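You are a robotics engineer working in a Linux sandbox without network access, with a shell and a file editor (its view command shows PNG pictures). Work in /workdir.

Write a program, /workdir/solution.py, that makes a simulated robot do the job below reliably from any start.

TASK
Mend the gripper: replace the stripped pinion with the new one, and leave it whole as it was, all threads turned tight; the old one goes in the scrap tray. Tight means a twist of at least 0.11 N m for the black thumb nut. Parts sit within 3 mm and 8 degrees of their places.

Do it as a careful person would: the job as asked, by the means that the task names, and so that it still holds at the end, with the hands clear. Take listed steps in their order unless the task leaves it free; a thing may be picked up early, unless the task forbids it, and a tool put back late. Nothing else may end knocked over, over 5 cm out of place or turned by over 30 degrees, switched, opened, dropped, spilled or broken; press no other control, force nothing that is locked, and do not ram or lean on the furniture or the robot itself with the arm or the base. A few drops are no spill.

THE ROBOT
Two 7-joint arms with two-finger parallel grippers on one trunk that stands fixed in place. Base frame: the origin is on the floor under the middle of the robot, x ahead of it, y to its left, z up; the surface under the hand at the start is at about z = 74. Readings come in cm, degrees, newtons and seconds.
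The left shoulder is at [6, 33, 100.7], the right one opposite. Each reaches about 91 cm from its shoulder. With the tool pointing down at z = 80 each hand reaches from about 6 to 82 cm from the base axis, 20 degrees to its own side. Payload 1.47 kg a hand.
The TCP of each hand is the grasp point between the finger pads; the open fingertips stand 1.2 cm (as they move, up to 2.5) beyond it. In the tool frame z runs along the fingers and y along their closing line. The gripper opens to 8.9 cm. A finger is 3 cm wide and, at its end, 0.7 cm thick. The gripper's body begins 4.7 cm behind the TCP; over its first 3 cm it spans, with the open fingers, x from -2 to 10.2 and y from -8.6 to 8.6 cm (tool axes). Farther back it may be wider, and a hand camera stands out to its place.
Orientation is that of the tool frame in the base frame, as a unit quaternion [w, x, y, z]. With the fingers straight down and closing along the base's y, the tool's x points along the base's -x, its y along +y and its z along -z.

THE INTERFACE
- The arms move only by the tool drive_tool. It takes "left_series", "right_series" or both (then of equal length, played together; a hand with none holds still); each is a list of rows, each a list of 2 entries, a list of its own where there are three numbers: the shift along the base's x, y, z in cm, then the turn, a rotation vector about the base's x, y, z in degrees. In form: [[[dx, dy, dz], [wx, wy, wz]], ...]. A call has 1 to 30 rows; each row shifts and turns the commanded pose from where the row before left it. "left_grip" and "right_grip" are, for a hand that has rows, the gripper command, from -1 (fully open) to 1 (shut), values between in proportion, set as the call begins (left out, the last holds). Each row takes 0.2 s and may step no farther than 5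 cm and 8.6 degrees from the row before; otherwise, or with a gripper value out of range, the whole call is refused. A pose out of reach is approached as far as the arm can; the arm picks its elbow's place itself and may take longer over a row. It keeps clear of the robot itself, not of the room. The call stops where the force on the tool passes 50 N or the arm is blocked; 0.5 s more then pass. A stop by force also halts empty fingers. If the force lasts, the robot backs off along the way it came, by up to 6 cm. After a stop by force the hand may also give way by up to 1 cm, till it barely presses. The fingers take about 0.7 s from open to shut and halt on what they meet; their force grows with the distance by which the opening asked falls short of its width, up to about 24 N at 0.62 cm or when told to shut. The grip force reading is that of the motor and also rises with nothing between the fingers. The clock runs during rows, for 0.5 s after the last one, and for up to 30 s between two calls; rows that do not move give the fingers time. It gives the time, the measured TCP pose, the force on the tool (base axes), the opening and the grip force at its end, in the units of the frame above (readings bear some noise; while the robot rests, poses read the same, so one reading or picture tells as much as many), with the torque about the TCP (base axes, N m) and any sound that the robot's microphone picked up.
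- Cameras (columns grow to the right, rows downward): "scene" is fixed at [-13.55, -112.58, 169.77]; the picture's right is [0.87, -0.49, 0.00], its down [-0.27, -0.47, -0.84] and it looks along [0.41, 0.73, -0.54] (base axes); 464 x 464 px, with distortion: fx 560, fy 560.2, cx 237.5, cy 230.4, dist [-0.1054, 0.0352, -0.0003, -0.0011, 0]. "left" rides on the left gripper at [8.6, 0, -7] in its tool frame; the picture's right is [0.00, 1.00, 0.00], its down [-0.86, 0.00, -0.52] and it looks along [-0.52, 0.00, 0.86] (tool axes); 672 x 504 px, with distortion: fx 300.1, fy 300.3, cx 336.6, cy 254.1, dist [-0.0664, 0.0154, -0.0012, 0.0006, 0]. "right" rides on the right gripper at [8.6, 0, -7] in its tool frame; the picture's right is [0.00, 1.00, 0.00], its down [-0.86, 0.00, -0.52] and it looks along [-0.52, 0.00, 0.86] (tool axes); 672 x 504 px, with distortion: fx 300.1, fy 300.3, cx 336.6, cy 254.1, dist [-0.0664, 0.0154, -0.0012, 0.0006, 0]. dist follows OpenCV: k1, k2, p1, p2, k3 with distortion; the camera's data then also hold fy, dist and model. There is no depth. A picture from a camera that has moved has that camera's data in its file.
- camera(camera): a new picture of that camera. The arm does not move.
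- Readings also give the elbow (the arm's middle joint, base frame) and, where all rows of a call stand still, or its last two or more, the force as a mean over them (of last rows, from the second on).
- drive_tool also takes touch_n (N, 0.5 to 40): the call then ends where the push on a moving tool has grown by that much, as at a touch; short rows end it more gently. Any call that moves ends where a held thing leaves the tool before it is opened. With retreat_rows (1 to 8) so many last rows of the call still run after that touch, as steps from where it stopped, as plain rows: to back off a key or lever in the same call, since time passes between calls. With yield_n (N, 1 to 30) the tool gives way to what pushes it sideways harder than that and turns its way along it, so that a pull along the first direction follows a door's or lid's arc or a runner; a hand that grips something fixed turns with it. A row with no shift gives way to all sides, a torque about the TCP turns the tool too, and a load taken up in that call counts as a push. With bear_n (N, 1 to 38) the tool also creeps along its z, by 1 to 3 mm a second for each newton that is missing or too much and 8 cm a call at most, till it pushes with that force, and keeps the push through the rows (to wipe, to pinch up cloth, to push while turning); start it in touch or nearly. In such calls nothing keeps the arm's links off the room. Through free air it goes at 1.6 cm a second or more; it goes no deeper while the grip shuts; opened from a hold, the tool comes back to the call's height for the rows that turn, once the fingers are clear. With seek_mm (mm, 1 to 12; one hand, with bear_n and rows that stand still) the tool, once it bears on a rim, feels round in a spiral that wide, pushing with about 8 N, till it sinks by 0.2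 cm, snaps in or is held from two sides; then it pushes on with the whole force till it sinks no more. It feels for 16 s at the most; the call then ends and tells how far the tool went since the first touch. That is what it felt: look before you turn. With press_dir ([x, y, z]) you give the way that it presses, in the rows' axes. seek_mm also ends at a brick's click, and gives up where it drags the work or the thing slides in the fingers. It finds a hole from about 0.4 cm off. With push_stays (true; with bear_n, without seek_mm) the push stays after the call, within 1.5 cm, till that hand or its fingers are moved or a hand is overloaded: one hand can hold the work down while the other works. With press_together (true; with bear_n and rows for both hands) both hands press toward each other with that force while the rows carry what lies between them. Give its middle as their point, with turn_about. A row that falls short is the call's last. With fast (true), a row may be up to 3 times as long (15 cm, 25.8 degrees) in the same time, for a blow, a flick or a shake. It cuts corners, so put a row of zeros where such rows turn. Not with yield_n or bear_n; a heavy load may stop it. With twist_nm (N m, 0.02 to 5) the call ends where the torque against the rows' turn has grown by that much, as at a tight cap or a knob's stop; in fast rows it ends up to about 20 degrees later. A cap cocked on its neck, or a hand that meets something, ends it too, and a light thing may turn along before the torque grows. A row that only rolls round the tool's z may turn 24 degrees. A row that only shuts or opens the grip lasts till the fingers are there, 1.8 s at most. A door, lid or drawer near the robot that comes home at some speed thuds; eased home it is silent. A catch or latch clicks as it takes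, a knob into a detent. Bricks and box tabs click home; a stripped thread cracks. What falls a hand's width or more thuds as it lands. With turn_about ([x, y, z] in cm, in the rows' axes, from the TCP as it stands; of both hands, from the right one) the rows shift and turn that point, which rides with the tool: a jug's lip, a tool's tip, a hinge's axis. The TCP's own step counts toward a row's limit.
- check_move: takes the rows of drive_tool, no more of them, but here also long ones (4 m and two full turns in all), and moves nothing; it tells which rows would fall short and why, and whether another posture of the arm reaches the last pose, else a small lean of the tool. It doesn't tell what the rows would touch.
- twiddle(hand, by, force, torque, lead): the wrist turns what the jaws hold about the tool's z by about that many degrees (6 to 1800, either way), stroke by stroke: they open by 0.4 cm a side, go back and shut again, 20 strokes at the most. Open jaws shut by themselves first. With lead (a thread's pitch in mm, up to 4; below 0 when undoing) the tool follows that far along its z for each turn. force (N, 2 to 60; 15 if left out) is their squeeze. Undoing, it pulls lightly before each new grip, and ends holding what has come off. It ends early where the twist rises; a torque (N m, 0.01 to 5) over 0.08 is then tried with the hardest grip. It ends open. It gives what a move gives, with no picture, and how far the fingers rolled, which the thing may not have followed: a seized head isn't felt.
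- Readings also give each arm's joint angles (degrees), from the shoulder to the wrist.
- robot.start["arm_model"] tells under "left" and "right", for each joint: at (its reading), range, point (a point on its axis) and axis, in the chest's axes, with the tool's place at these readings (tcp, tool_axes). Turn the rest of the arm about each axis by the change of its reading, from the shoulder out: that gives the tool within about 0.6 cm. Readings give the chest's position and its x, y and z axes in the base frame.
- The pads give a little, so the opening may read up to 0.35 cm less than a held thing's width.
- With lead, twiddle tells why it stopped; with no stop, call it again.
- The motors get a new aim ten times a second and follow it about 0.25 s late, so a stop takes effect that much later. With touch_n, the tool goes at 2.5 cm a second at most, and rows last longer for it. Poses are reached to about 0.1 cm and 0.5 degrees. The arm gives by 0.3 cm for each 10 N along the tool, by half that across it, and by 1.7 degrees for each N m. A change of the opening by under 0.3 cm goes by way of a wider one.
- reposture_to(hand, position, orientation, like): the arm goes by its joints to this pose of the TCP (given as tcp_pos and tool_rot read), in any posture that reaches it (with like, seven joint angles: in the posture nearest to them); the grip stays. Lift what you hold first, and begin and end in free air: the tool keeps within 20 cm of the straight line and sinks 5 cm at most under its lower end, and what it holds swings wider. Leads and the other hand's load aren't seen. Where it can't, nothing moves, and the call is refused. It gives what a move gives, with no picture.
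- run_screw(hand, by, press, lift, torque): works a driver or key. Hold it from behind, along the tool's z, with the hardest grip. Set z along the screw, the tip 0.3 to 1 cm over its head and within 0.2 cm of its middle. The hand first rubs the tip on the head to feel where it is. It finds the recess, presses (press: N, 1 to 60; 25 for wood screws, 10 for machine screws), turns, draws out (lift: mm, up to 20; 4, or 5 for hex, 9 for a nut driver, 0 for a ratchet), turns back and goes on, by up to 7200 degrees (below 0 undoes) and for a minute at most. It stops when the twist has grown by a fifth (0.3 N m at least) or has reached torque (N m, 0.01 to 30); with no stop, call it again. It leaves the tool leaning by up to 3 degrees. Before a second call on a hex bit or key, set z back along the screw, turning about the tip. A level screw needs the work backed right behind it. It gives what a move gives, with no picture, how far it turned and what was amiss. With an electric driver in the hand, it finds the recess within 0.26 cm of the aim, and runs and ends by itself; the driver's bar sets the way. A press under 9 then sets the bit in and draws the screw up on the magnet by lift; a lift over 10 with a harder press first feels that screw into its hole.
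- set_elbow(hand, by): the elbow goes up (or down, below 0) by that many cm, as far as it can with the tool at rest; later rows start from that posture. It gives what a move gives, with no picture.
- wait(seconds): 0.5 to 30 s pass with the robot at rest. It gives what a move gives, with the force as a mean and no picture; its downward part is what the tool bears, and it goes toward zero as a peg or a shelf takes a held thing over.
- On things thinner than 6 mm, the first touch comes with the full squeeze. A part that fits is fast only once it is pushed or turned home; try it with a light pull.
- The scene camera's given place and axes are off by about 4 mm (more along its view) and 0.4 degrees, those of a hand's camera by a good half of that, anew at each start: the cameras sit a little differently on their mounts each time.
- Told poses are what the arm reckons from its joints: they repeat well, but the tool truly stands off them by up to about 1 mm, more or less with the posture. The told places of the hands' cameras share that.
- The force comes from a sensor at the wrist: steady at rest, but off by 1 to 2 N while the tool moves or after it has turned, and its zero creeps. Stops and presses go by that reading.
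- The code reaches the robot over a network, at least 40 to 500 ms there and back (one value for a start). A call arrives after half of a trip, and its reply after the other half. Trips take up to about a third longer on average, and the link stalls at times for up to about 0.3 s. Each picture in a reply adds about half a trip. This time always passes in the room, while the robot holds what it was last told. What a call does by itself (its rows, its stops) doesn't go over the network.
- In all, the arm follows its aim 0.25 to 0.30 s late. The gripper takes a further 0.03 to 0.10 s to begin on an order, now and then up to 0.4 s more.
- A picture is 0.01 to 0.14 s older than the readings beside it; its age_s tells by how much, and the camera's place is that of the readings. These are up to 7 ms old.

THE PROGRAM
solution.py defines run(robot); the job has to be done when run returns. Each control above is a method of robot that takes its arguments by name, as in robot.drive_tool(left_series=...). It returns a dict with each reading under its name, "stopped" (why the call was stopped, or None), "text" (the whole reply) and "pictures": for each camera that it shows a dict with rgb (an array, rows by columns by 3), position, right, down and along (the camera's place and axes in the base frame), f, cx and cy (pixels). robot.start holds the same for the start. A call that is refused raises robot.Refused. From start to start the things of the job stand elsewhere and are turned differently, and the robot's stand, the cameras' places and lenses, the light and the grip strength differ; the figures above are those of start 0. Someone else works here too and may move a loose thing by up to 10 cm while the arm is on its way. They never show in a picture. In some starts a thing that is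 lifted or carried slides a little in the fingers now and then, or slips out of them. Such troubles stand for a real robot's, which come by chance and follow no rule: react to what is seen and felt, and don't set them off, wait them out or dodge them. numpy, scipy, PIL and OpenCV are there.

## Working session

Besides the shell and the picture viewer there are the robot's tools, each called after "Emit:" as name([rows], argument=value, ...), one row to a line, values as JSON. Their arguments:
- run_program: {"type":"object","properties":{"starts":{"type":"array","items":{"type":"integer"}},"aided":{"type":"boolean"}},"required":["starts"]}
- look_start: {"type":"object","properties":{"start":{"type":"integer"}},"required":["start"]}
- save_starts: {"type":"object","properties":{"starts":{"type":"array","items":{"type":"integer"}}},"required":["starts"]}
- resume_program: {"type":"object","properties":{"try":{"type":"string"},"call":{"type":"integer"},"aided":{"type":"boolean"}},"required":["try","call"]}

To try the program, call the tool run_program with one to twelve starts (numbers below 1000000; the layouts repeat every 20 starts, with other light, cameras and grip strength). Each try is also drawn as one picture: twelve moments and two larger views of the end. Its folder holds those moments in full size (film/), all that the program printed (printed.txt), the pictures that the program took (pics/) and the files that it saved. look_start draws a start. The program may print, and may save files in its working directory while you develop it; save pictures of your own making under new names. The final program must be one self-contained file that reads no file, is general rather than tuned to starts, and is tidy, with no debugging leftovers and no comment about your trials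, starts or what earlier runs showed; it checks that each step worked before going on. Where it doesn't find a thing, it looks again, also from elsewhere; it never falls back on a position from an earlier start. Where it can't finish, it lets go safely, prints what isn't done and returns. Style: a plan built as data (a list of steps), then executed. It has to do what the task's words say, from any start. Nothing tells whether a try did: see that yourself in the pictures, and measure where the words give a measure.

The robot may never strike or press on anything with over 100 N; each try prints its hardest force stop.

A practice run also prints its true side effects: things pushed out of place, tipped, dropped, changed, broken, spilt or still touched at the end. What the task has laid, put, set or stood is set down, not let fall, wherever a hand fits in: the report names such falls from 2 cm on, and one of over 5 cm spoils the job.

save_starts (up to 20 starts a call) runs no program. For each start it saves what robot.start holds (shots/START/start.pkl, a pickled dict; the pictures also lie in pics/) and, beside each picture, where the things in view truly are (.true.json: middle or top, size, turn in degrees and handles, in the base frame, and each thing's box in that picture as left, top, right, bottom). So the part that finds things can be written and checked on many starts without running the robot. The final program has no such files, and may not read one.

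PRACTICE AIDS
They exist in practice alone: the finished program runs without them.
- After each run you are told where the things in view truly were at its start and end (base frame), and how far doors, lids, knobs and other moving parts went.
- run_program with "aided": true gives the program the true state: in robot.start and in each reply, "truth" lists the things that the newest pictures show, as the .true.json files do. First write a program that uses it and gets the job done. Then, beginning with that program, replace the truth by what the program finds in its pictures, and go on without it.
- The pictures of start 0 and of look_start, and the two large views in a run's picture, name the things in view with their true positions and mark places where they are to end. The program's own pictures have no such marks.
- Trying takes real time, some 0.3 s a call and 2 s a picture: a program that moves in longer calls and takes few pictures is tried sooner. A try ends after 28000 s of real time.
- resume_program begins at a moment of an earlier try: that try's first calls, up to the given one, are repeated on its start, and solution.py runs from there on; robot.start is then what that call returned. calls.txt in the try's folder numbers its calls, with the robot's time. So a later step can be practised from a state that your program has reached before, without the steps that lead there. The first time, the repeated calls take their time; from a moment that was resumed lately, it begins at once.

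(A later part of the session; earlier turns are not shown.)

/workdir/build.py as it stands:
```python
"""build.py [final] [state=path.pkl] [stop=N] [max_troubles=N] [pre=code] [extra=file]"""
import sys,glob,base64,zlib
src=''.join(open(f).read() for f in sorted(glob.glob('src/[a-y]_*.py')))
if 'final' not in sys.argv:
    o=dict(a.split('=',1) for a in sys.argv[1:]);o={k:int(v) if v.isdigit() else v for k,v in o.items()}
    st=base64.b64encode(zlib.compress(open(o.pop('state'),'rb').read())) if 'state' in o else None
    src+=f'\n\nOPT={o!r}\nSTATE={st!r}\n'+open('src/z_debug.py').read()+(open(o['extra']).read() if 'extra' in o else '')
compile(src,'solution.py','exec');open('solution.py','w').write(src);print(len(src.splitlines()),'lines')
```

Emit:
run_program(starts=[41,42,44,46,50,51,52,53,54,56,58,59], aided=true)

```text
start 41: the program ran to its end; ended at 825 s after 455 calls; force stops 0; side effects: none; picture: runs/026_start41/film.png
truly, at the start (base frame, cm): new pinion middle [42.2, 17.2, 76.0], turned 171.0 degrees; grey gear cover middle [48.0, 3.0, 80.6], turned -90.0 degrees; white toothed rack middle [46.2, 1.7, 80.2], turned -90.0 degrees; orange gripper finger middle [47.3, -0.4, 83.7], turned -90.0 degrees; black thumb nut middle [50.3, -1.8, 80.8], turned -90.0 degrees; orange gripper finger middle [48.7, 6.4, 83.7], turned 90.0 degrees; black thumb nut middle [45.7, 7.8, 80.8], turned -90.0 degrees; stripped pinion middle [48.0, 2.9, 80.2], turned -90.0 degrees; scrap tray top [46.5, -19.5, 75.2], turned -90.0 degrees; scrap tray middle [46.5, -19.5, 75.9], turned -90.0 degrees; teal gripper body middle [48.0, 3.0, 77.8], turned -90.0 degrees; grey work mat middle [44.5, 3.0, 74.9], turned -90.0 degrees; gripper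 leaflet middle [77.4, -3.0, 87.3], turned -81.0 degrees
truly, at the end (base frame, cm): new pinion middle [47.9, 2.8, 80.2], turned 140.0 degrees; grey gear cover middle [47.9, 2.8, 80.6], turned -90.0 degrees; white toothed rack middle [46.0, 1.5, 80.2], turned -89.0 degrees; white toothed rack middle [49.8, 4.1, 80.2], turned 91.0 degrees; orange gripper finger middle [35.7, -4.5, 78.2], turned -90.0 degrees; black thumb nut middle [36.7, -11.8, 75.4], turned -60.0 degrees; orange gripper finger middle [36.6, 9.7, 78.2], turned 0.0 degrees; black thumb nut middle [33.9, 17.0, 75.4], turned -71.0 degrees; stripped pinion middle [46.5, -19.4, 76.4], turned -110.0 degrees; scrap tray top [46.5, -19.4, 75.2], turned -90.0 degrees; scrap tray middle [46.5, -19.4, 75.9], turned -90.0 degrees; teal gripper body middle [47.9, 2.8, 77.8], turned -90.0 degrees
CASE moved 1
While trying to pull off the right finger: the gripper body is not where it was
While trying to put the stripped pinion in the scrap tray: the scrap tray is not where it was
While trying to fit the new pinion: the gripper body is not where it was
While trying to fit the cover: the gripper body is not where it was
The gripper is mended and the stripped pinion is in the scrap tray.

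start 42: the program ran to its end; ended at 819 s after 338 calls; force stops 0; side effects: none; picture: runs/026_start42/film.png
truly, at the start (base frame, cm): new pinion middle [34.4, 9.7, 76.0], turned -76.0 degrees; grey gear cover middle [43.0, 3.0, 80.6], turned -90.0 degrees; orange gripper finger middle [42.3, -0.4, 83.7], turned -90.0 degrees; black thumb nut middle [45.3, -1.8, 80.8], turned -90.0 degrees; orange gripper finger middle [43.7, 6.4, 83.7], turned 90.0 degrees; black thumb nut middle [40.7, 7.8, 80.8], turned -90.0 degrees; stripped pinion middle [43.0, 2.9, 80.2], turned -90.0 degrees; scrap tray top [41.5, -19.5, 75.2], turned -90.0 degrees; scrap tray middle [41.5, -19.5, 75.9], turned -90.0 degrees; teal gripper body middle [43.0, 3.0, 77.8], turned -90.0 degrees; grey work mat middle [39.5, 3.0, 74.9], turned -90.0 degrees
truly, at the end (base frame, cm): new pinion middle [34.4, 9.8, 76.0], turned -76.0 degrees; grey gear cover middle [43.0, 2.9, 80.6], turned -91.0 degrees; white toothed rack middle [41.2, 1.7, 80.2], turned -91.0 degrees; white toothed rack middle [44.9, 4.0, 80.2], turned 89.0 degrees; orange gripper finger middle [42.3, -0.5, 83.7], turned -91.0 degrees; black thumb nut middle [45.3, -2.0, 80.8], turned -90.0 degrees; orange gripper finger middle [26.8, 9.6, 78.2], turned -1.0 degrees; black thumb nut middle [40.8, 7.7, 80.8], turned -99.0 degrees; stripped pinion middle [43.0, 2.7, 80.2], turned -96.0 degrees; scrap tray top [41.6, -19.4, 75.2], turned -90.0 degrees; scrap tray middle [41.6, -19.4, 75.9], turned -90.0 degrees; teal gripper body middle [43.0, 2.8, 77.8], turned -91.0 degrees; grey work mat middle [39.5, 3.1, 74.9], turned -90.0 degrees
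CASE nut 1
While trying to lay 0: the left nut was laid on its side
While trying to fit and tighten the left nut: the left nut has not taken the thread: it needs turning over
The gripper is mended and the stripped pinion is in the scrap tray.

start 44: the program ran to its end; ended at 953 s after 346 calls; force stops 0; side effects: none; picture: runs/026_start44/film.png
truly, at the start (base frame, cm): new pinion middle [51.4, 23.0, 76.0], turned 118.0 degrees; grey gear cover middle [43.0, 8.0, 80.6], turned -90.0 degrees; white toothed rack middle [41.1, 6.7, 80.2], turned -90.0 degrees; orange gripper finger middle [42.3, 4.6, 83.7], turned -90.0 degrees; black thumb nut middle [45.3, 3.2, 80.8], turned -90.0 degrees; orange gripper finger middle [43.7, 11.4, 83.7], turned 90.0 degrees; black thumb nut middle [40.7, 12.8, 80.8], turned -90.0 degrees; stripped pinion middle [43.0, 7.9, 80.2], turned -90.0 degrees; scrap tray top [54.6, 6.9, 75.2], turned 105.0 degrees; teal gripper body middle [43.0, 8.0, 77.8], turned -90.0 degrees; grey work mat middle [39.5, 8.0, 74.9], turned -90.0 degrees; scrap tray middle [54.6, 6.9, 75.9], turned 105.0 degrees; gripper leaflet middle [76.4, 4.5, 87.3], turned -94.0 degrees
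truly, at the end (base frame, cm): new pinion middle [51.4, 23.0, 76.0], turned 118.0 degrees; grey gear cover middle [42.8, 8.0, 80.6], turned -90.0 degrees; white toothed rack middle [44.7, 9.2, 80.2], turned 90.0 degrees; orange gripper finger middle [42.1, 4.6, 83.7], turned -90.0 degrees; black thumb nut middle [45.1, 3.2, 80.8], turned -90.0 degrees; orange gripper finger middle [43.6, 11.3, 83.7], turned 90.0 degrees; black thumb nut middle [40.5, 12.8, 80.8], turned -90.0 degrees; stripped pinion middle [42.8, 7.9, 80.2], turned -92.0 degrees; scrap tray top [54.6, 6.9, 75.2], turned 105.0 degrees; teal gripper body middle [42.8, 8.0, 77.8], turned -90.0 degrees; grey work mat middle [39.5, 8.0, 74.9], turned -90.0 degrees
CASE finger 1
While trying to lay 0: the left finger was laid on its side
While trying to lay 1: the left finger was laid on its side
While trying to lay 2: the left finger was laid on its side
While trying to lay 2: the left finger has slipped from the hand
While trying to lay 3: the left finger was laid on its side
The gripper is mended and the stripped pinion is in the scrap tray.

start 46: the program ran to its end; ended at 697 s after 319 calls; force stops 0; side effects: none; picture: runs/026_start46/film.png
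truly, at the start (base frame, cm): new pinion middle [55.7, 6.1, 76.0], turned 82.0 degrees; grey gear cover middle [48.0, 8.0, 80.6], turned -90.0 degrees; white toothed rack middle [46.2, 6.7, 80.2], turned -90.0 degrees; orange gripper finger middle [47.3, 4.6, 83.7], turned -90.0 degrees; black thumb nut middle [50.3, 3.2, 80.8], turned -90.0 degrees; orange gripper finger middle [48.7, 11.4, 83.7], turned 90.0 degrees; black thumb nut middle [45.7, 12.8, 80.8], turned -90.0 degrees; stripped pinion middle [48.0, 7.9, 80.2], turned -90.0 degrees; scrap tray top [50.7, -4.3, 75.2], turned -178.0 degrees; teal gripper body middle [48.0, 8.0, 77.8], turned -90.0 degrees; grey work mat middle [44.5, 8.0, 74.9], turned -90.0 degrees; scrap tray middle [50.7, -4.3, 75.9], turned -178.0 degrees
truly, at the end (base frame, cm): new pinion middle [55.7, 6.1, 76.0], turned 82.0 degrees; grey gear cover middle [48.0, 8.2, 80.6], turned -90.0 degrees; white toothed rack middle [46.1, 6.9, 80.2], turned -90.0 degrees; white toothed rack middle [49.8, 9.4, 80.2], turned 90.0 degrees; orange gripper finger middle [47.2, 4.7, 83.7], turned -91.0 degrees; black thumb nut middle [50.3, 3.4, 80.8], turned -90.0 degrees; orange gripper finger middle [48.7, 11.5, 83.7], turned 90.0 degrees; black thumb nut middle [45.7, 13.0, 80.8], turned -90.0 degrees; stripped pinion middle [48.0, 8.0, 80.2], turned -93.0 degrees; scrap tray top [50.7, -4.3, 75.2], turned -178.0 degrees; teal gripper body middle [48.0, 8.2, 77.8], turned -90.0 degrees; grey work mat middle [44.5, 8.0, 74.9], turned -90.0 degrees
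CASE finger -1
While trying to lay 0: the right finger was laid on its side
While trying to lay 1: the right finger was laid on its side
While trying to lay 2: the right finger was laid on its side
While trying to lay 3: the right finger was laid on its side
The gripper is mended and the stripped pinion is in the scrap tray.

start 50: the program ran to its end; ended at 753 s after 367 calls; force stops 0; side effects: none; picture: runs/026_start50/film.png
truly, at the start (base frame, cm): new pinion middle [46.0, -5.5, 76.0], turned 75.0 degrees; grey gear cover middle [53.0, -2.0, 80.6], turned -90.0 degrees; white toothed rack middle [51.2, -3.3, 80.2], turned -90.0 degrees; orange gripper finger middle [52.3, -5.4, 83.7], turned -90.0 degrees; black thumb nut middle [55.3, -6.8, 80.8], turned -90.0 degrees; orange gripper finger middle [53.7, 1.4, 83.7], turned 90.0 degrees; black thumb nut middle [50.7, 2.8, 80.8], turned -90.0 degrees; stripped pinion middle [53.0, -2.1, 80.2], turned -90.0 degrees; scrap tray top [51.5, -24.5, 75.2], turned -90.0 degrees; scrap tray middle [51.5, -24.5, 75.9], turned -90.0 degrees; teal gripper body middle [53.0, -2.0, 77.8], turned -90.0 degrees; grey work mat middle [49.5, -2.0, 74.9], turned -90.0 degrees
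truly, at the end (base frame, cm): new pinion middle [35.8, -14.5, 76.0], turned -134.0 degrees; grey gear cover middle [53.0, -2.1, 80.6], turned -90.0 degrees; white toothed rack middle [51.2, -3.2, 80.2], turned -90.0 degrees; white toothed rack middle [54.9, -1.0, 80.2], turned 90.0 degrees; orange gripper finger middle [52.3, -5.3, 83.7], turned -90.0 degrees; black thumb nut middle [55.3, -6.9, 80.8], turned -90.0 degrees; orange gripper finger middle [53.7, 1.1, 83.7], turned 90.0 degrees; black thumb nut middle [50.7, 2.7, 80.8], turned -90.0 degrees; stripped pinion middle [53.0, -2.2, 80.2], turned -99.0 degrees; scrap tray top [51.5, -24.5, 75.2], turned -90.0 degrees; scrap tray middle [51.5, -24.5, 75.9], turned -90.0 degrees
CASE finger 1
While trying to lay 0: the left finger was laid on its side
While trying to lay 1: the left finger was laid on its side
While trying to lay 2: the left finger was laid on its side
While trying to lay 3: the left finger was laid on its side
The gripper is mended and the stripped pinion is in the scrap tray.

start 51: the program ran to its end; ended at 1203 s after 441 calls; force stops 0; side effects: none; picture: runs/026_start51/film.png
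truly, at the start (base frame, cm): new pinion middle [50.5, 3.4, 76.0], turned 32.0 degrees; grey gear cover middle [43.0, 3.0, 80.6], turned -90.0 degrees; orange gripper finger middle [42.3, -0.4, 83.7], turned -90.0 degrees; black thumb nut middle [45.3, -1.8, 80.8], turned -90.0 degrees; orange gripper finger middle [43.7, 6.4, 83.7], turned 90.0 degrees; black thumb nut middle [40.7, 7.8, 80.8], turned -90.0 degrees; stripped pinion middle [43.0, 2.9, 80.2], turned -90.0 degrees; scrap tray top [31.0, 9.8, 75.2], turned -92.0 degrees; scrap tray middle [31.0, 9.8, 75.9], turned -92.0 degrees; teal gripper body middle [43.0, 3.0, 77.8], turned -90.0 degrees; grey work mat middle [39.5, 3.0, 74.9], turned -90.0 degrees
truly, at the end (base frame, cm): new pinion middle [50.5, 3.4, 76.0], turned 32.0 degrees; grey gear cover middle [49.0, 1.8, 77.6], turned -93.0 degrees; white toothed rack middle [41.1, 1.9, 80.2], turned -90.0 degrees; white toothed rack middle [45.0, 4.4, 80.2], turned 89.0 degrees; orange gripper finger middle [31.3, -4.7, 78.2], turned -91.0 degrees; black thumb nut middle [32.3, -11.7, 75.4], turned -114.0 degrees; orange gripper finger middle [33.0, 21.5, 78.2], turned 90.0 degrees; black thumb nut middle [25.8, 25.1, 75.4], turned -55.0 degrees; stripped pinion middle [43.0, 3.0, 80.2], turned -94.0 degrees; scrap tray top [31.0, 9.8, 75.2], turned -93.0 degrees; teal gripper body middle [43.0, 3.1, 77.8], turned -91.0 degrees; grey work mat middle [39.5, 3.0, 74.9], turned -90.0 degrees; scrap tray middle [31.0, 9.8, 75.9], turned -93.0 degrees; gripper leaflet middle [74.6, 1.9, 87.3], turned -71.0 degrees
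CASE cover 1
While trying to lay 0: the cover was laid askew
While trying to lay 2: the cover was laid askew
While trying to lay 1: the cover was laid askew
While trying to lay 1: the cover cannot be found
SystemError: time

start 52: the program ran to its end; ended at 864 s after 411 calls; force stops 0; side effects: none; picture: runs/026_start52/film.png
truly, at the start (base frame, cm): new pinion middle [48.3, 29.1, 76.0], turned -52.0 degrees; grey gear cover middle [48.0, 3.0, 80.6], turned -90.0 degrees; white toothed rack middle [46.2, 1.7, 80.2], turned -90.0 degrees; white toothed rack middle [49.8, 4.3, 80.2], turned 90.0 degrees; orange gripper finger middle [47.3, -0.4, 83.7], turned -90.0 degrees; black thumb nut middle [50.3, -1.8, 80.8], turned -90.0 degrees; orange gripper finger middle [48.7, 6.4, 83.7], turned 90.0 degrees; black thumb nut middle [45.7, 7.8, 80.8], turned -90.0 degrees; stripped pinion middle [48.0, 2.9, 80.2], turned -90.0 degrees; scrap tray top [36.2, 13.0, 75.2], turned -173.0 degrees; scrap tray middle [36.2, 13.0, 75.9], turned -173.0 degrees; teal gripper body middle [48.0, 3.0, 77.8], turned -90.0 degrees; grey work mat middle [44.5, 3.0, 74.9], turned -90.0 degrees
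truly, at the end (base frame, cm): new pinion middle [48.0, 3.1, 80.2], turned -65.0 degrees; grey gear cover middle [48.0, 3.1, 80.6], turned -90.0 degrees; white toothed rack middle [46.1, 1.8, 80.2], turned -89.0 degrees; white toothed rack middle [49.9, 4.3, 80.2], turned 90.0 degrees; orange gripper finger middle [35.7, -5.5, 78.2], turned -90.0 degrees; black thumb nut middle [42.2, -10.0, 75.4], turned -166.0 degrees; orange gripper finger middle [34.9, 23.3, 78.2], turned 91.0 degrees; black thumb nut middle [42.9, 23.3, 75.4], turned -90.0 degrees; stripped pinion middle [36.3, 12.9, 76.4], turned -92.0 degrees; scrap tray middle [36.2, 13.0, 75.9], turned -173.0 degrees; teal gripper body middle [48.0, 3.1, 77.8], turned -90.0 degrees
CASE moved -1
While trying to undo the right nut: the gripper body is not where it was
While trying to put the stripped pinion in the scrap tray: the scrap tray is not where it was
While trying to fit the new pinion: the gripper body is not where it was
While trying to fit the cover: the gripper body is not where it was
The gripper is mended and the stripped pinion is in the scrap tray.

start 53: the program ran to its end; ended at 1225 s after 412 calls; force stops 0; side effects: none; picture: runs/026_start53/film.png
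truly, at the start (base frame, cm): new pinion middle [63.5, 2.3, 76.0], turned 154.0 degrees; grey gear cover middle [53.0, 8.0, 80.6], turned -90.0 degrees; orange gripper finger middle [52.3, 4.6, 83.7], turned -90.0 degrees; black thumb nut middle [55.3, 3.2, 80.8], turned -90.0 degrees; orange gripper finger middle [53.7, 11.4, 83.7], turned 90.0 degrees; black thumb nut middle [50.7, 12.8, 80.8], turned -90.0 degrees; stripped pinion middle [53.0, 7.9, 80.2], turned -90.0 degrees; scrap tray top [51.5, -14.5, 75.2], turned -90.0 degrees; teal gripper body middle [53.0, 8.0, 77.8], turned -90.0 degrees; grey work mat middle [49.5, 8.0, 74.9], turned -90.0 degrees; scrap tray middle [51.5, -14.5, 75.9], turned -90.0 degrees
truly, at the end (base frame, cm): new pinion middle [63.5, 2.3, 76.0], turned 154.0 degrees; grey gear cover middle [61.8, 6.1, 76.0], turned -99.0 degrees; white toothed rack middle [51.0, 6.7, 80.2], turned -90.0 degrees; white toothed rack middle [54.9, 9.1, 80.2], turned 89.0 degrees; orange gripper finger middle [41.0, -0.1, 78.2], turned -90.0 degrees; black thumb nut middle [41.9, -7.3, 75.4], turned -70.0 degrees; orange gripper finger middle [42.1, 15.2, 78.2], turned 1.0 degrees; black thumb nut middle [36.6, 20.7, 75.4], turned -24.0 degrees; stripped pinion middle [53.0, 7.7, 80.2], turned -95.0 degrees; scrap tray top [51.5, -14.5, 75.2], turned -90.0 degrees; teal gripper body middle [53.0, 7.9, 77.8], turned -90.0 degrees; grey work mat middle [49.5, 8.0, 74.9], turned -90.0 degrees; scrap tray middle [51.5, -14.5, 75.9], turned -90.0 degrees
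CASE cover -1
While trying to lay 3: the cover was laid askew
While trying to lay 4: the cover cannot be reached: the hand met something
While trying to lay 1: the cover was laid askew
While trying to lay 1: the cover cannot be found
SystemError: time

start 54: the program ran to its end; ended at 895 s after 400 calls; force stops 0; side effects: none; picture: runs/026_start54/film.png
truly, at the start (base frame, cm): new pinion middle [47.1, 34.1, 76.0], turned 76.0 degrees; grey gear cover middle [43.0, 13.0, 80.6], turned -90.0 degrees; white toothed rack middle [41.1, 11.7, 80.2], turned -90.0 degrees; orange gripper finger middle [42.3, 9.6, 83.7], turned -90.0 degrees; black thumb nut middle [45.3, 8.2, 80.8], turned -90.0 degrees; orange gripper finger middle [43.7, 16.4, 83.7], turned 90.0 degrees; black thumb nut middle [40.7, 17.8, 80.8], turned -90.0 degrees; stripped pinion middle [43.0, 12.9, 80.2], turned -90.0 degrees; scrap tray top [41.5, -9.5, 75.2], turned -90.0 degrees; scrap tray middle [41.5, -9.5, 75.9], turned -90.0 degrees; teal gripper body middle [43.0, 13.0, 77.8], turned -90.0 degrees; grey work mat middle [39.5, 13.0, 74.9], turned -90.0 degrees; gripper leaflet middle [76.5, 5.3, 87.3], turned -76.0 degrees
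truly, at the end (base frame, cm): new pinion middle [47.1, 34.0, 76.0], turned 76.0 degrees; grey gear cover middle [42.8, 13.3, 80.6], turned -90.0 degrees; white toothed rack middle [40.9, 12.1, 80.2], turned -90.0 degrees; white toothed rack middle [44.6, 14.6, 80.2], turned 90.0 degrees; orange gripper finger middle [31.2, 5.1, 78.2], turned -91.0 degrees; black thumb nut middle [45.1, 8.5, 80.8], turned -143.0 degrees; orange gripper finger middle [43.5, 16.7, 83.7], turned 90.0 degrees; black thumb nut middle [40.5, 18.1, 80.8], turned -89.0 degrees; stripped pinion middle [42.8, 13.1, 80.2], turned -92.0 degrees; scrap tray top [41.5, -9.6, 75.2], turned -90.0 degrees; scrap tray middle [41.5, -9.6, 75.9], turned -90.0 degrees; teal gripper body middle [42.8, 13.3, 77.8], turned -90.0 degrees; grey work mat middle [39.5, 12.9, 74.9], turned -90.0 degrees
CASE nut -1
While trying to lay 1: the right nut was laid on its side
While trying to fit and tighten the right nut: the right nut has not taken the thread: it needs turning over
The gripper is mended and the stripped pinion is in the scrap tray.

start 56: the program ran to its end; ended at 797 s after 347 calls; force stops 0; side effects: none; picture: runs/026_start56/film.png
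truly, at the start (base frame, cm): new pinion middle [65.9, -1.8, 76.0], turned 82.0 degrees; grey gear cover middle [58.0, 3.0, 80.6], turned -90.0 degrees; orange gripper finger middle [57.3, -0.4, 83.7], turned -90.0 degrees; black thumb nut middle [60.3, -1.8, 80.8], turned -90.0 degrees; orange gripper finger middle [58.7, 6.4, 83.7], turned 90.0 degrees; black thumb nut middle [55.7, 7.8, 80.8], turned -90.0 degrees; stripped pinion middle [58.0, 2.9, 80.2], turned -90.0 degrees; scrap tray top [56.5, -19.5, 75.2], turned -90.0 degrees; scrap tray middle [56.5, -19.5, 75.9], turned -90.0 degrees; teal gripper body middle [58.0, 3.0, 77.8], turned -90.0 degrees; grey work mat middle [54.5, 3.0, 74.9], turned -90.0 degrees
truly, at the end (base frame, cm): new pinion middle [65.9, -1.8, 76.0], turned 82.0 degrees; grey gear cover middle [58.0, 3.3, 80.6], turned -89.0 degrees; white toothed rack middle [56.2, 2.1, 80.2], turned -89.0 degrees; white toothed rack middle [59.9, 4.5, 80.2], turned 91.0 degrees; orange gripper finger middle [57.3, 0.0, 83.7], turned -89.0 degrees; black thumb nut middle [60.4, -1.5, 80.8], turned -89.0 degrees; orange gripper finger middle [58.7, 6.6, 83.7], turned 91.0 degrees; black thumb nut middle [55.7, 8.0, 80.8], turned -89.0 degrees; stripped pinion middle [58.0, 3.1, 80.2], turned -96.0 degrees; scrap tray top [56.5, -19.5, 75.2], turned -90.0 degrees; scrap tray middle [56.5, -19.5, 75.9], turned -90.0 degrees
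CASE finger -1
While trying to lay 0: the right finger was laid on its side
While trying to lay 1: the right finger was laid on its side
While trying to lay 2: the right finger was laid on its side
While trying to lay 3: the right finger was laid on its side
The gripper is mended and the stripped pinion is in the scrap tray.

start 58: the program ran to its end; ended at 1235 s after 474 calls; force stops 0; side effects: none; picture: runs/026_start58/film.png
truly, at the start (base frame, cm): new pinion middle [67.1, 0.3, 76.0], turned -56.0 degrees; grey gear cover middle [58.0, 3.0, 80.6], turned -90.0 degrees; orange gripper finger middle [57.3, -0.4, 83.7], turned -90.0 degrees; black thumb nut middle [60.3, -1.8, 80.8], turned -90.0 degrees; orange gripper finger middle [58.7, 6.4, 83.7], turned 90.0 degrees; black thumb nut middle [55.7, 7.8, 80.8], turned -90.0 degrees; stripped pinion middle [58.0, 2.9, 80.2], turned -90.0 degrees; scrap tray top [56.5, -19.5, 75.2], turned -90.0 degrees; scrap tray middle [56.5, -19.5, 75.9], turned -90.0 degrees; teal gripper body middle [58.0, 3.0, 77.8], turned -90.0 degrees; grey work mat middle [54.5, 3.0, 74.9], turned -90.0 degrees
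truly, at the end (base frame, cm): new pinion middle [67.1, 0.3, 76.0], turned -56.0 degrees; grey gear cover middle [65.3, 1.2, 76.1], turned -105.0 degrees; white toothed rack middle [56.1, 2.1, 80.2], turned -89.0 degrees; white toothed rack middle [59.8, 4.2, 80.2], turned 91.0 degrees; orange gripper finger middle [46.4, -4.6, 78.2], turned -90.0 degrees; black thumb nut middle [47.3, -11.7, 75.4], turned -164.0 degrees; orange gripper finger middle [47.3, 9.7, 78.2], turned 0.0 degrees; black thumb nut middle [43.8, 17.1, 75.4], turned -54.0 degrees; stripped pinion middle [57.9, 3.0, 80.2], turned -100.0 degrees; scrap tray top [56.5, -19.5, 75.2], turned -90.0 degrees; scrap tray middle [56.5, -19.5, 75.9], turned -90.0 degrees
CASE cover 1
While trying to lay 0: the cover was laid askew
While trying to lay 2: the cover was laid askew
While trying to lay 1: the cover was laid askew
While trying to lay 1: the cover cannot be found
SystemError: time

start 59: the program ran to its end; ended at 722 s after 349 calls; force stops 0; side effects: none; picture: runs/026_start59/film.png
truly, at the start (base frame, cm): new pinion middle [46.2, 31.6, 76.0], turned -123.0 degrees; grey gear cover middle [43.0, 8.0, 80.6], turned -90.0 degrees; white toothed rack middle [41.2, 6.7, 80.2], turned -90.0 degrees; white toothed rack middle [44.8, 9.3, 80.2], turned 90.0 degrees; orange gripper finger middle [42.3, 4.6, 83.7], turned -90.0 degrees; black thumb nut middle [45.3, 3.2, 80.8], turned -90.0 degrees; orange gripper finger middle [43.7, 11.4, 83.7], turned 90.0 degrees; black thumb nut middle [40.7, 12.8, 80.8], turned -90.0 degrees; stripped pinion middle [43.0, 7.9, 80.2], turned -90.0 degrees; scrap tray top [41.5, -14.5, 75.2], turned -90.0 degrees; teal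 gripper body middle [43.0, 8.0, 77.8], turned -90.0 degrees; grey work mat middle [39.5, 8.0, 74.9], turned -90.0 degrees; scrap tray middle [41.5, -14.5, 75.9], turned -90.0 degrees
truly, at the end (base frame, cm): new pinion middle [46.2, 31.6, 76.0], turned -123.0 degrees; grey gear cover middle [42.7, 8.1, 80.6], turned -89.0 degrees; white toothed rack middle [40.8, 7.0, 80.2], turned -89.0 degrees; white toothed rack middle [44.6, 9.0, 80.2], turned 91.0 degrees; orange gripper finger middle [31.2, -0.1, 78.2], turned -89.0 degrees; black thumb nut middle [26.8, -6.5, 75.4], turned -110.0 degrees; orange gripper finger middle [32.0, 15.1, 78.2], turned 0.0 degrees; black thumb nut middle [34.8, 22.4, 75.4], turned -24.0 degrees; stripped pinion middle [42.6, 7.9, 80.2], turned -103.0 degrees; scrap tray top [41.5, -14.5, 75.2], turned -90.0 degrees; scrap tray middle [41.5, -14.5, 75.9], turned -90.0 degrees; teal gripper body middle [42.7, 8.1, 77.8], turned -89.0 degrees; grey work mat middle [39.5, 8.0, 74.9], turned -90.0 degrees
CASE cover -1
While trying to lay 3: the cover was laid askew
While trying to lay 4: the cover was laid askew
While trying to lay 1: the cover is not where it was
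The gripper is mended and the stripped pinion is in the scrap tray.
```

```bash
cd /workdir && python3 build.py final && wc solution.py && awk 'length>120' solution.py | head && grep -n -i -E "start [0-9]|trial|run 0|debug|TODO|pickle|open\(" solution.py | head -20
```

```text
1772 lines
 1772 10060 86462 solution.py
323:    trial = copy.copy(thing)
324:    return trial, [Thing(other.name, other.shape, other.local, trial) if other.parent is thing else other
441:        (trial, scene), scored = stand_in(thing, scene), []
443:            trial.put(T)
444:            points, _, normals = self.edges(trial, scene)
500:    (trial, scene), best = stand_in(thing, scene), (thing.pose, 0.0)
502:        trial.put(guess)
503:        refine(views, {trial: leeway}, [trial], scene, reaches=(4, 3, 2, 1.5, 1.5))
504:        support = np.mean([view.support(trial, scene) for view in views])
506:            best = (trial.pose, support)
956:        trial, scene = stand_in(part, scene)
957:        trial.put(guess)
958:        views = [view for view in views if view.sees(trial.points, scene).mean() > 0.4]
961:        refine(views, {trial: leeway}, [trial], scene, reaches=(5, 4, 3, 3, 2, 1.5))
962:        middle = carry(trial.pose, part.shape.middle)
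966:        support = np.mean([best_fit([view], trial, [trial.pose], [0.03] * 3 + [0] * 3, scene)[1] for view in views])
968:            (own, seen), (grey, _) = (chart(views, {colour: 1}, trial.points[None], self.mat_points, [trial, *scene])
971:        return support, trial.pose
```

```bash
cd /workdir && sed -n 1,420p solution.py
```

```text
"""Mend the rack-and-pinion gripper on the mat: strip it down, change its pinion, build it up again.

Every part is measured by fitting the edges of its shape to the hand cameras' pictures just before
it is handled. The last millimetre of each fit is found by feel. PLAN, at the end, lists the steps.
"""
import copy
import time
from contextlib import suppress
from functools import cached_property, lru_cache
from itertools import product

import cv2
import numpy as np
from scipy.ndimage import gaussian_filter, maximum_filter
from scipy.spatial import cKDTree
from scipy.spatial.transform import Rotation

# ---------------------------------------------------------------- poses (4 x 4, cm, degrees)

UP = np.array([0.0, 0.0, 1.0])
ZERO = np.zeros(3)


def framed(axes, at):
    T = np.eye(4)
    T[:3, :3], T[:3, 3] = axes, at
    return T


def pose(at=ZERO, yaw=0.0, pitch=0.0, roll=0.0):
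    return framed(Rotation.from_euler("ZYX", [yaw, pitch, roll], degrees=True).as_matrix(), at)


def inverse(T):
    return np.linalg.inv(T)


def carry(T, points):
    return np.asarray(points, float) @ T[:3, :3].T + T[:3, 3]


def nudge(step):
    """The pose of a small shift (cm) and turn (rotation vector, degrees)."""
    return framed(Rotation.from_rotvec(step[3:], degrees=True).as_matrix(), step[:3])


def turn_between(A, B):
    """The rotation vector, in base axes, that turns pose A into pose B."""
    return Rotation.from_matrix(B[:3, :3] @ A[:3, :3].T).as_rotvec(degrees=True)


def yaw_of(T):
    return float(np.degrees(np.arctan2(T[1, 0], T[0, 0])))


def tilt_of(T):
    return float(np.degrees(np.arccos(np.clip(T[2, 2], -1, 1))))


def level(T):
    return pose(T[:3, 3], yaw_of(T))


def raised(T, height):
    return pose(UP * height) @ T


def wrap(angle, period=360.0):
    return (angle + period / 2) % period - period / 2


def length(v):
    return np.linalg.norm(v, axis=-1)


# ---------------------------------------------------------------- shapes of the parts


def box(x0, x1, y0, y1):
    return np.array([[x0, y0], [x1, y0], [x1, y1], [x0, y1]], float)


def circle(radius, x=0.0, y=0.0, corners=24):
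    a = np.arange(corners) * 2 * np.pi / corners
    return np.c_[x + radius * np.cos(a), y + radius * np.sin(a)]


def rounded(half_x, half_y, radius):
    a = np.radians(np.add.outer([0, 90, 180, 270], [0, 22.5, 45, 67.5, 90])).ravel()
    signs = np.repeat([[1, 1], [-1, 1], [-1, -1], [1, -1]], 5, axis=0)
    return signs * [half_x - radius, half_y - radius] + radius * np.c_[np.cos(a), np.sin(a)]


class Shape:
    """Convex solids that hide what lies behind them, and sample points on the edges that show."""

    def __init__(self, spacing=0.25):
        self.spacing = spacing
        self.solids = []
        self.corners = np.zeros((0, 3))
        self.samples = np.zeros((0, 13))  # point, tangent, both face normals, is a crease

    @cached_property
    def middle(self):
        return (self.corners.min(axis=0) + self.corners.max(axis=0)) / 2

    @cached_property
    def radius(self):
        return length(self.corners - self.middle).max()

    @cached_property
    def points(self):
        return np.vstack([self.corners, self.samples[:, :3]])

    @cached_property
    def skin(self):
        """Points spread evenly just under the surface."""
        points = np.random.default_rng(0).uniform(self.corners.min(axis=0), self.corners.max(axis=0), (4000, 3))
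        return points[np.abs(self.distances(points) + 0.1) < 0.1][:150]

    def edge(self, a, b, normal1=UP, normal2=UP, crease=True):
        a, b = np.array(a, float), np.array(b, float)
        count = max(1, int(length(b - a) / self.spacing + 0.37))
        points = a + np.outer((np.arange(count) + 0.5) / count, b - a)
        rest = np.r_[(b - a) / length(b - a), normal1, normal2, crease]
        self.samples = np.vstack([self.samples, np.c_[points, np.tile(rest, (count, 1))]])

    def outline(self, polygon, z, normal=UP):
        for a, b in zip(polygon, np.roll(polygon, -1, axis=0)):
            self.edge([*a, z], [*b, z], normal, normal)

    def prism(self, polygon, low, high, axes=(0, 1, 2), edges="top side bottom", solid=True):
        """A counter-clockwise convex polygon in two of the axes, drawn out along the third."""
        frame = np.eye(3)[list(axes)]
        along = np.roll(polygon, -1, axis=0) - polygon
        normals = np.c_[along[:, 1], -along[:, 0], 0 * along[:, 0]] / length(along)[:, None] @ frame
        bottom, top = (np.c_[polygon, np.full(len(polygon), z)] @ frame for z in (low, high))
        for i, normal in enumerate(normals):
            j = (i + 1) % len(polygon)
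            if "top" in edges:
                self.edge(top[i], top[j], normal, frame[2])
            if "bottom" in edges:
                self.edge(bottom[i], bottom[j], normal, -frame[2])
            if "side" in edges:
                self.edge(bottom[i], top[i], normal, normals[i - 1], normal @ normals[i - 1] < 0.8)
        self.corners = np.vstack([self.corners, bottom, top])
        if solid:
            self.solids.append((np.vstack([normals, frame[2], -frame[2]]),
                                np.r_[np.sum(normals * bottom, axis=1), high, -low]))

    def hides(self, eye, points):
        """Which of the points have one of the solids between them and the eye (own frame)."""
        hidden = np.zeros(len(points), bool)
        near = length(np.cross(eye - points, eye - self.middle)) < self.radius * length(eye - points)
        points = points[near]
        for normals, offsets in self.solids if len(points) else ():
            start = points @ normals.T - offsets + 0.01
            rate = (eye - points) @ normals.T
            cross = -start / np.where(np.abs(rate) < 1e-9, 1e-9, rate)
            enter = np.where(rate < -1e-9, cross, 0).max(axis=1)
            leave = np.where(rate >= -1e-9, cross, 1).min(axis=1)
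            hidden[near] |= enter < leave
        return hidden

    def lowest(self, T):
        """The height of the lowest corner at this pose."""
        return carry(T, self.corners)[:, 2].min()

    def distances(self, points):
        """About how far each point lies outside the solids (own frame)."""
        return np.min([(points @ normals.T - offsets).max(axis=1) for normals, offsets in self.solids], axis=0)


# The body's frame: origin on the mat under its middle, y along the racks. Each part has its origin
# at its foot. The gripper looks the same when turned by half a turn; "side" is +1 or -1 along y.
FLOOR, DECK, COVER_TOP = 4.2, 5.1, 5.4
STUD, POST = (-2.3, 4.8), (2.1, 3.4)
POST_HEIGHT, TRAY_FLOOR = 2.35, 0.4
TEETH, PITCH_RADIUS = 14, 1.4
THREAD_PITCH, THREAD_LENGTH = 0.08, 0.46


def body_shape():
    shape = Shape(0.3)
    shape.prism(rounded(3.6, 4.75, 0.6), 0, 0.4, edges="")
    shape.prism(box(-2, 2, -3.3, 3.3), 0.4, 3.8, edges="")
    shape.prism(rounded(3.5, 6, 0.58), 3.77, FLOOR, edges="")
    shape.prism(rounded(3.5, 6, 0.58), 3.77, DECK, solid=False)
    shape.prism(circle(0.28, corners=12), FLOOR, 5.25, edges="side")
    pocket = np.array([[2.65, -4], [2.65, 5.235], [-1.4, 5.235], [-1.4, 4]])
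    shape.outline(np.vstack([pocket, -pocket]), DECK)
    for side in (1, -1):
        for wall in (box(2.65, 3.5, -5.4, 5.4), box(-2.9, 2.9, 5.235, 6), box(-2.9, -1.4, 4, 5.6)):
            shape.prism(side * wall, 4.1, DECK, edges="")
        shape.prism(side * circle(0.22, *STUD, corners=12), DECK, 6.05, edges="side")
        shape.outline(side * box(-1.11, 1.11, 1.95, 3.75), 4.6)
    return shape


def cover_shape():
    shape = Shape()
    shape.prism(rounded(2.9, 6, 0.52), 0, 0.3)
    shape.outline(circle(0.795), 0.3)
    for side in (1, -1):
        shape.prism(side * box(-1.49, 1.49, 1.31, 1.99), 0.3, 1.46)
        shape.outline(side * box(1.7, 2.5, 2.04, 4.75), 0.3)
        shape.outline(side * circle(0.245, *STUD, corners=12), 0.3)
    return shape


def nut_shape():
    shape = Shape(0.2)
    shape.prism(circle(0.76), 0, 1.1, edges="side bottom")
    shape.prism(circle(0.73), 0.5, 1.19, edges="top")
    shape.outline(circle(0.345, corners=16), 1.19)
    return shape


def pinion_shape():
    shape = Shape(0.2)
    shape.prism(circle(0.754), 0.88, 2.39)
    shape.outline(circle(0.307, corners=16), 2.39)
    shape.outline(circle(0.307, corners=16), 0, -UP)
    shape.prism(circle(1.5), 0, 0.7, edges="")
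    return shape


def rack_shape():
    shape = Shape(0.2)
    shape.prism(box(-0.337, 0.337, -0.5, 0.5), 0.816, POST_HEIGHT)
    shape.prism(box(-0.437, 0.473, -5.2, 1), 0, 0.816, edges="top")
    return shape


def finger_shape():
    shape = Shape()
    shape.prism(box(-0.87, 2.85, -0.9, 0.9), 0, 1.35)
    blade = np.array([[-0.58, 1.35], [0.88, 1.35], [-0.07, 6.61], [-0.5, 6.81], [-0.58, 6.81]])
    shape.prism(blade, -0.894, 0.894, axes=(1, 2, 0))
    shape.prism(box(-0.87, 0.87, -0.86, -0.58), 3.65, 6.66)
    return shape


def tray_shape():
    shape = Shape(0.5)
    shape.prism(rounded(3.96, 5.46, 1.1), 0, 2.05, edges="top", solid=False)
    shape.prism(rounded(4, 5.5, 1.1), 0, TRAY_FLOOR, edges="")
    return shape


def leaflet_shape():
    """The room kept free for the leaflet, which leans back behind the mat."""
    shape = Shape(2.0)
    for z in range(0, 28, 2):
        shape.edge([0.35 * z, -35, z], [0.35 * z, 35, z])
    return shape


FULL_GAP = 8.9


def tip_length(gap):
    """How far the robot's fingertips stand beyond the TCP: they swing on links."""
    return float(np.sqrt(5.5 ** 2 - ((gap - 1.78) / 2) ** 2) - 3.0)


@lru_cache(32)
def hand_shape(gap, whole=True):
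    """The robot's hand in the tool frame; if not whole, only what its own camera sees of it."""
    shape, y, tip = Shape(1.0), gap / 2, tip_length(gap)
    pad = np.array([[y, tip], [y, -4.7], [y + 1.6, -4.7], [y + 0.7, tip]])
    link = np.array([[y + 0.9, tip - 3.7], [0, -6.5], [y + 5.2, -6.5], [y + 5.2, tip - 6.4], [y + 2.1, tip - 3.7]])
    for outline, half_width in ((pad, 1.5), (link, 1.3)):
        for polygon in (outline, outline[::-1] * [-1, 1]):
            shape.prism(polygon, -half_width, half_width, axes=(1, 2, 0))
    shape.prism(box(-2.5, 10.4 if whole else 2.5, -5.5, 5.5), -7.7, -4.7)
    if whole:
        shape.prism(box(-6, 11, -5.5, 5.5), -30, -7.7)
    return shape


# ---------------------------------------------------------------- finding shapes in pictures

COLOURS = {  # lowest and highest hue, saturation and value, with the mat as the neutral grey of value 1
    "mat": ((-120, 0.0, 0.5), (240, 0.14, 1.4)),
    "grey": ((-120, 0.0, 0.68), (240, 0.14, 1.4)),
    "teal": ((145, 0.22, 0.15), (200, 1, 9)),
    "orange": ((13, 0.45, 0.3), (33, 1, 9)),
    "red": ((-15, 0.35, 0.3), (12, 1, 9)),
    "brass": ((34, 0.48, 0.2), (75, 1, 9)),
    "beige": ((25, 0.12, 0.4), (65, 0.45, 9)),
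    "black": ((-120, 0.0, 0.0), (240, 0.4, 0.52)),
}
CELL = 0.3
CELLS = np.stack(np.meshgrid(np.arange(15, 85, CELL), np.arange(-55, 60, CELL), 0.0), axis=-1)[:, :, 0]


class Thing:
    """A shape and its pose, which is relative to the parent if it has one."""

    def __init__(self, name, shape, local=None, parent=None):
        self.name, self.shape, self.local, self.parent = name, shape, local, parent

    @property
    def pose(self):
        return self.local if self.parent is None else self.parent.pose @ self.local

    @property
    def at(self):
        return self.pose[:3, 3].copy()

    @property
    def points(self):
        return carry(self.pose, self.shape.points)

    def put(self, T, parent=None):
        self.parent = parent
        self.local = T.copy() if parent is None else inverse(parent.pose) @ T


def stand_in(thing, scene):
    """A copy of the thing to try poses with, and the rest of the scene, in which its riders follow the copy."""
    trial = copy.copy(thing)
    return trial, [Thing(other.name, other.shape, other.local, trial) if other.parent is thing else other
                   for other in scene if other is not thing]


class View:
    """A picture. `mount.local` corrects the camera's told pose; `blockers` stand in the way."""

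    def __init__(self, picture, mount=None):
        self.mount = mount or Thing("mount", None, np.eye(4))
        self.blockers, self.masks = [], {}
        axes = np.array([picture["right"], picture["down"], picture["along"]], float).T
        self.told = framed(Rotation.from_matrix(axes).as_matrix(), picture["position"])
        self.focal = np.array([picture["f"], picture.get("fy", picture["f"])], float)
        self.centre = np.array([picture["cx"], picture["cy"]], float)
        self.dist = np.array(picture.get("dist", np.zeros(5)), float)
        self.rgb = cv2.GaussianBlur(np.asarray(picture["rgb"], np.float32), (0, 0), 0.6)
        self.slopes = [cv2.Sobel(self.rgb, -1, dx, 1 - dx, scale=1 / 8) for dx in (1, 0)]
        brightness = cv2.blur(self.rgb.mean(axis=2), (5, 5))
        grain = np.median(length(self.slopes[0][::4, ::4]))
        self.faint = (1.2 * grain + 0.3 + 0.015 * brightness).astype(np.float32)

    @property
    def pose(self):
        return self.told @ self.mount.local

    def blurred(self, sigma):
        """The same view with edges that are felt from farther off."""
        other = copy.copy(self)
        other.slopes = [cv2.GaussianBlur(slope, (0, 0), sigma) * np.hypot(1, 0.7 * sigma) for slope in self.slopes]
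        return other

    def coloured(self, colour, mat_points):
        """1 where the picture has this colour; "outline" stands for any clear edge."""
        if colour in self.masks:
            return self.masks[colour]
        if colour == "outline":
            sharp = np.hypot(length(self.slopes[0]), length(self.slopes[1])) > 1.3 * self.faint
            mask = cv2.dilate(sharp.astype(np.float32), np.ones((5, 5)))
        else:
            pixels = self.project(mat_points[self.sees(mat_points)])
            neutral = self.sample(self.rgb, pixels[None]) if len(pixels) > 30 else self.rgb[::4, ::4]
            hsv = cv2.cvtColor(self.rgb / (np.median(neutral, axis=(0, 1)) + 1), cv2.COLOR_RGB2HSV)
            hsv[..., 0] = wrap(hsv[..., 0] - 60) + 60
            low, high = COLOURS[colour]
            mask = np.all((hsv >= low) & (hsv <= high), axis=2).astype(np.float32)
            margin = {"mat": 7, "grey": 5}.get(colour)
            mask = cv2.erode(mask, np.ones((margin, margin))) if margin else cv2.dilate(mask, np.ones((3, 3)))
        return self.masks.setdefault(colour, mask)

    def project(self, points):
        q = carry(inverse(self.pose), points)
        x, y = (np.clip(q[..., i] / np.maximum(q[..., 2], 0.1), -3, 3) for i in (0, 1))
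        k1, k2, p1, p2, k3 = self.dist
        r2 = x * x + y * y
        gain = 1 + r2 * (k1 + r2 * (k2 + r2 * k3))
        bent = np.stack([x * gain + 2 * p1 * x * y + p2 * (r2 + 2 * x * x),
                         y * gain + p1 * (r2 + 2 * y * y) + 2 * p2 * x * y], axis=-1)
        return bent * self.focal + self.centre

    def inside(self, pixels):
        return np.all((pixels > 4) & (pixels < np.array(self.rgb.shape[1::-1]) - 5), axis=-1)

    @staticmethod
    def sample(image, pixels):
        return cv2.remap(np.asarray(image, np.float32), pixels.astype(np.float32), None, cv2.INTER_LINEAR,
                         borderMode=cv2.BORDER_REPLICATE)

    def contrast(self, pixels, normals):
        """The strength of edges with these normals, in units of the faintest one that counts."""
        gx, gy = (self.sample(slope, pixels) for slope in self.slopes)
        nx, ny = normals[..., :1], normals[..., 1:]
        across, along = length(gx * nx + gy * ny), length(gy * nx - gx * ny)
        return np.maximum(across - along, 0) / self.sample(self.faint, pixels)

    def sees(self, points, things=()):
        seen = self.inside(self.project(points))
        for thing in [*things, *self.blockers]:
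            back = inverse(thing.pose)
            seen[seen] = ~thing.shape.hides(carry(back, self.pose[:3, 3]), carry(back, points[seen]))
        return seen

    def edges(self, thing, scene=()):
        """The thing's edge points that show, with their pixels and their normals in the picture."""
        T, s = thing.pose, thing.shape.samples
        sight = carry(inverse(T), self.pose[:3, 3]) - s[:, :3]
        front1, front2 = (np.sum(sight * s[:, i:i + 3], axis=1) > 0 for i in (6, 9))
        s = s[(front1 != front2) | (front1 & (s[:, 12] > 0))]
        s = s[self.sees(carry(T, s[:, :3]), {thing, *scene})]
        points = carry(T, s[:, :3])
        pixels = self.project(points)
        tangents = self.project(carry(T, s[:, :3] + 0.01 * s[:, 3:6])) - pixels
        return points, pixels, tangents[:, ::-1] * [1, -1] / (length(tangents)[:, None] + 1e-9)

    def match(self, pixels, normals, reach):
        """How far along each normal the likeliest edge lies (pixels), and how sure it is."""
        steps = np.arange(-reach - 0.5, reach + 0.75, 0.5)
        lines = pixels[:, None] + steps[:, None] * normals[:, None]
```

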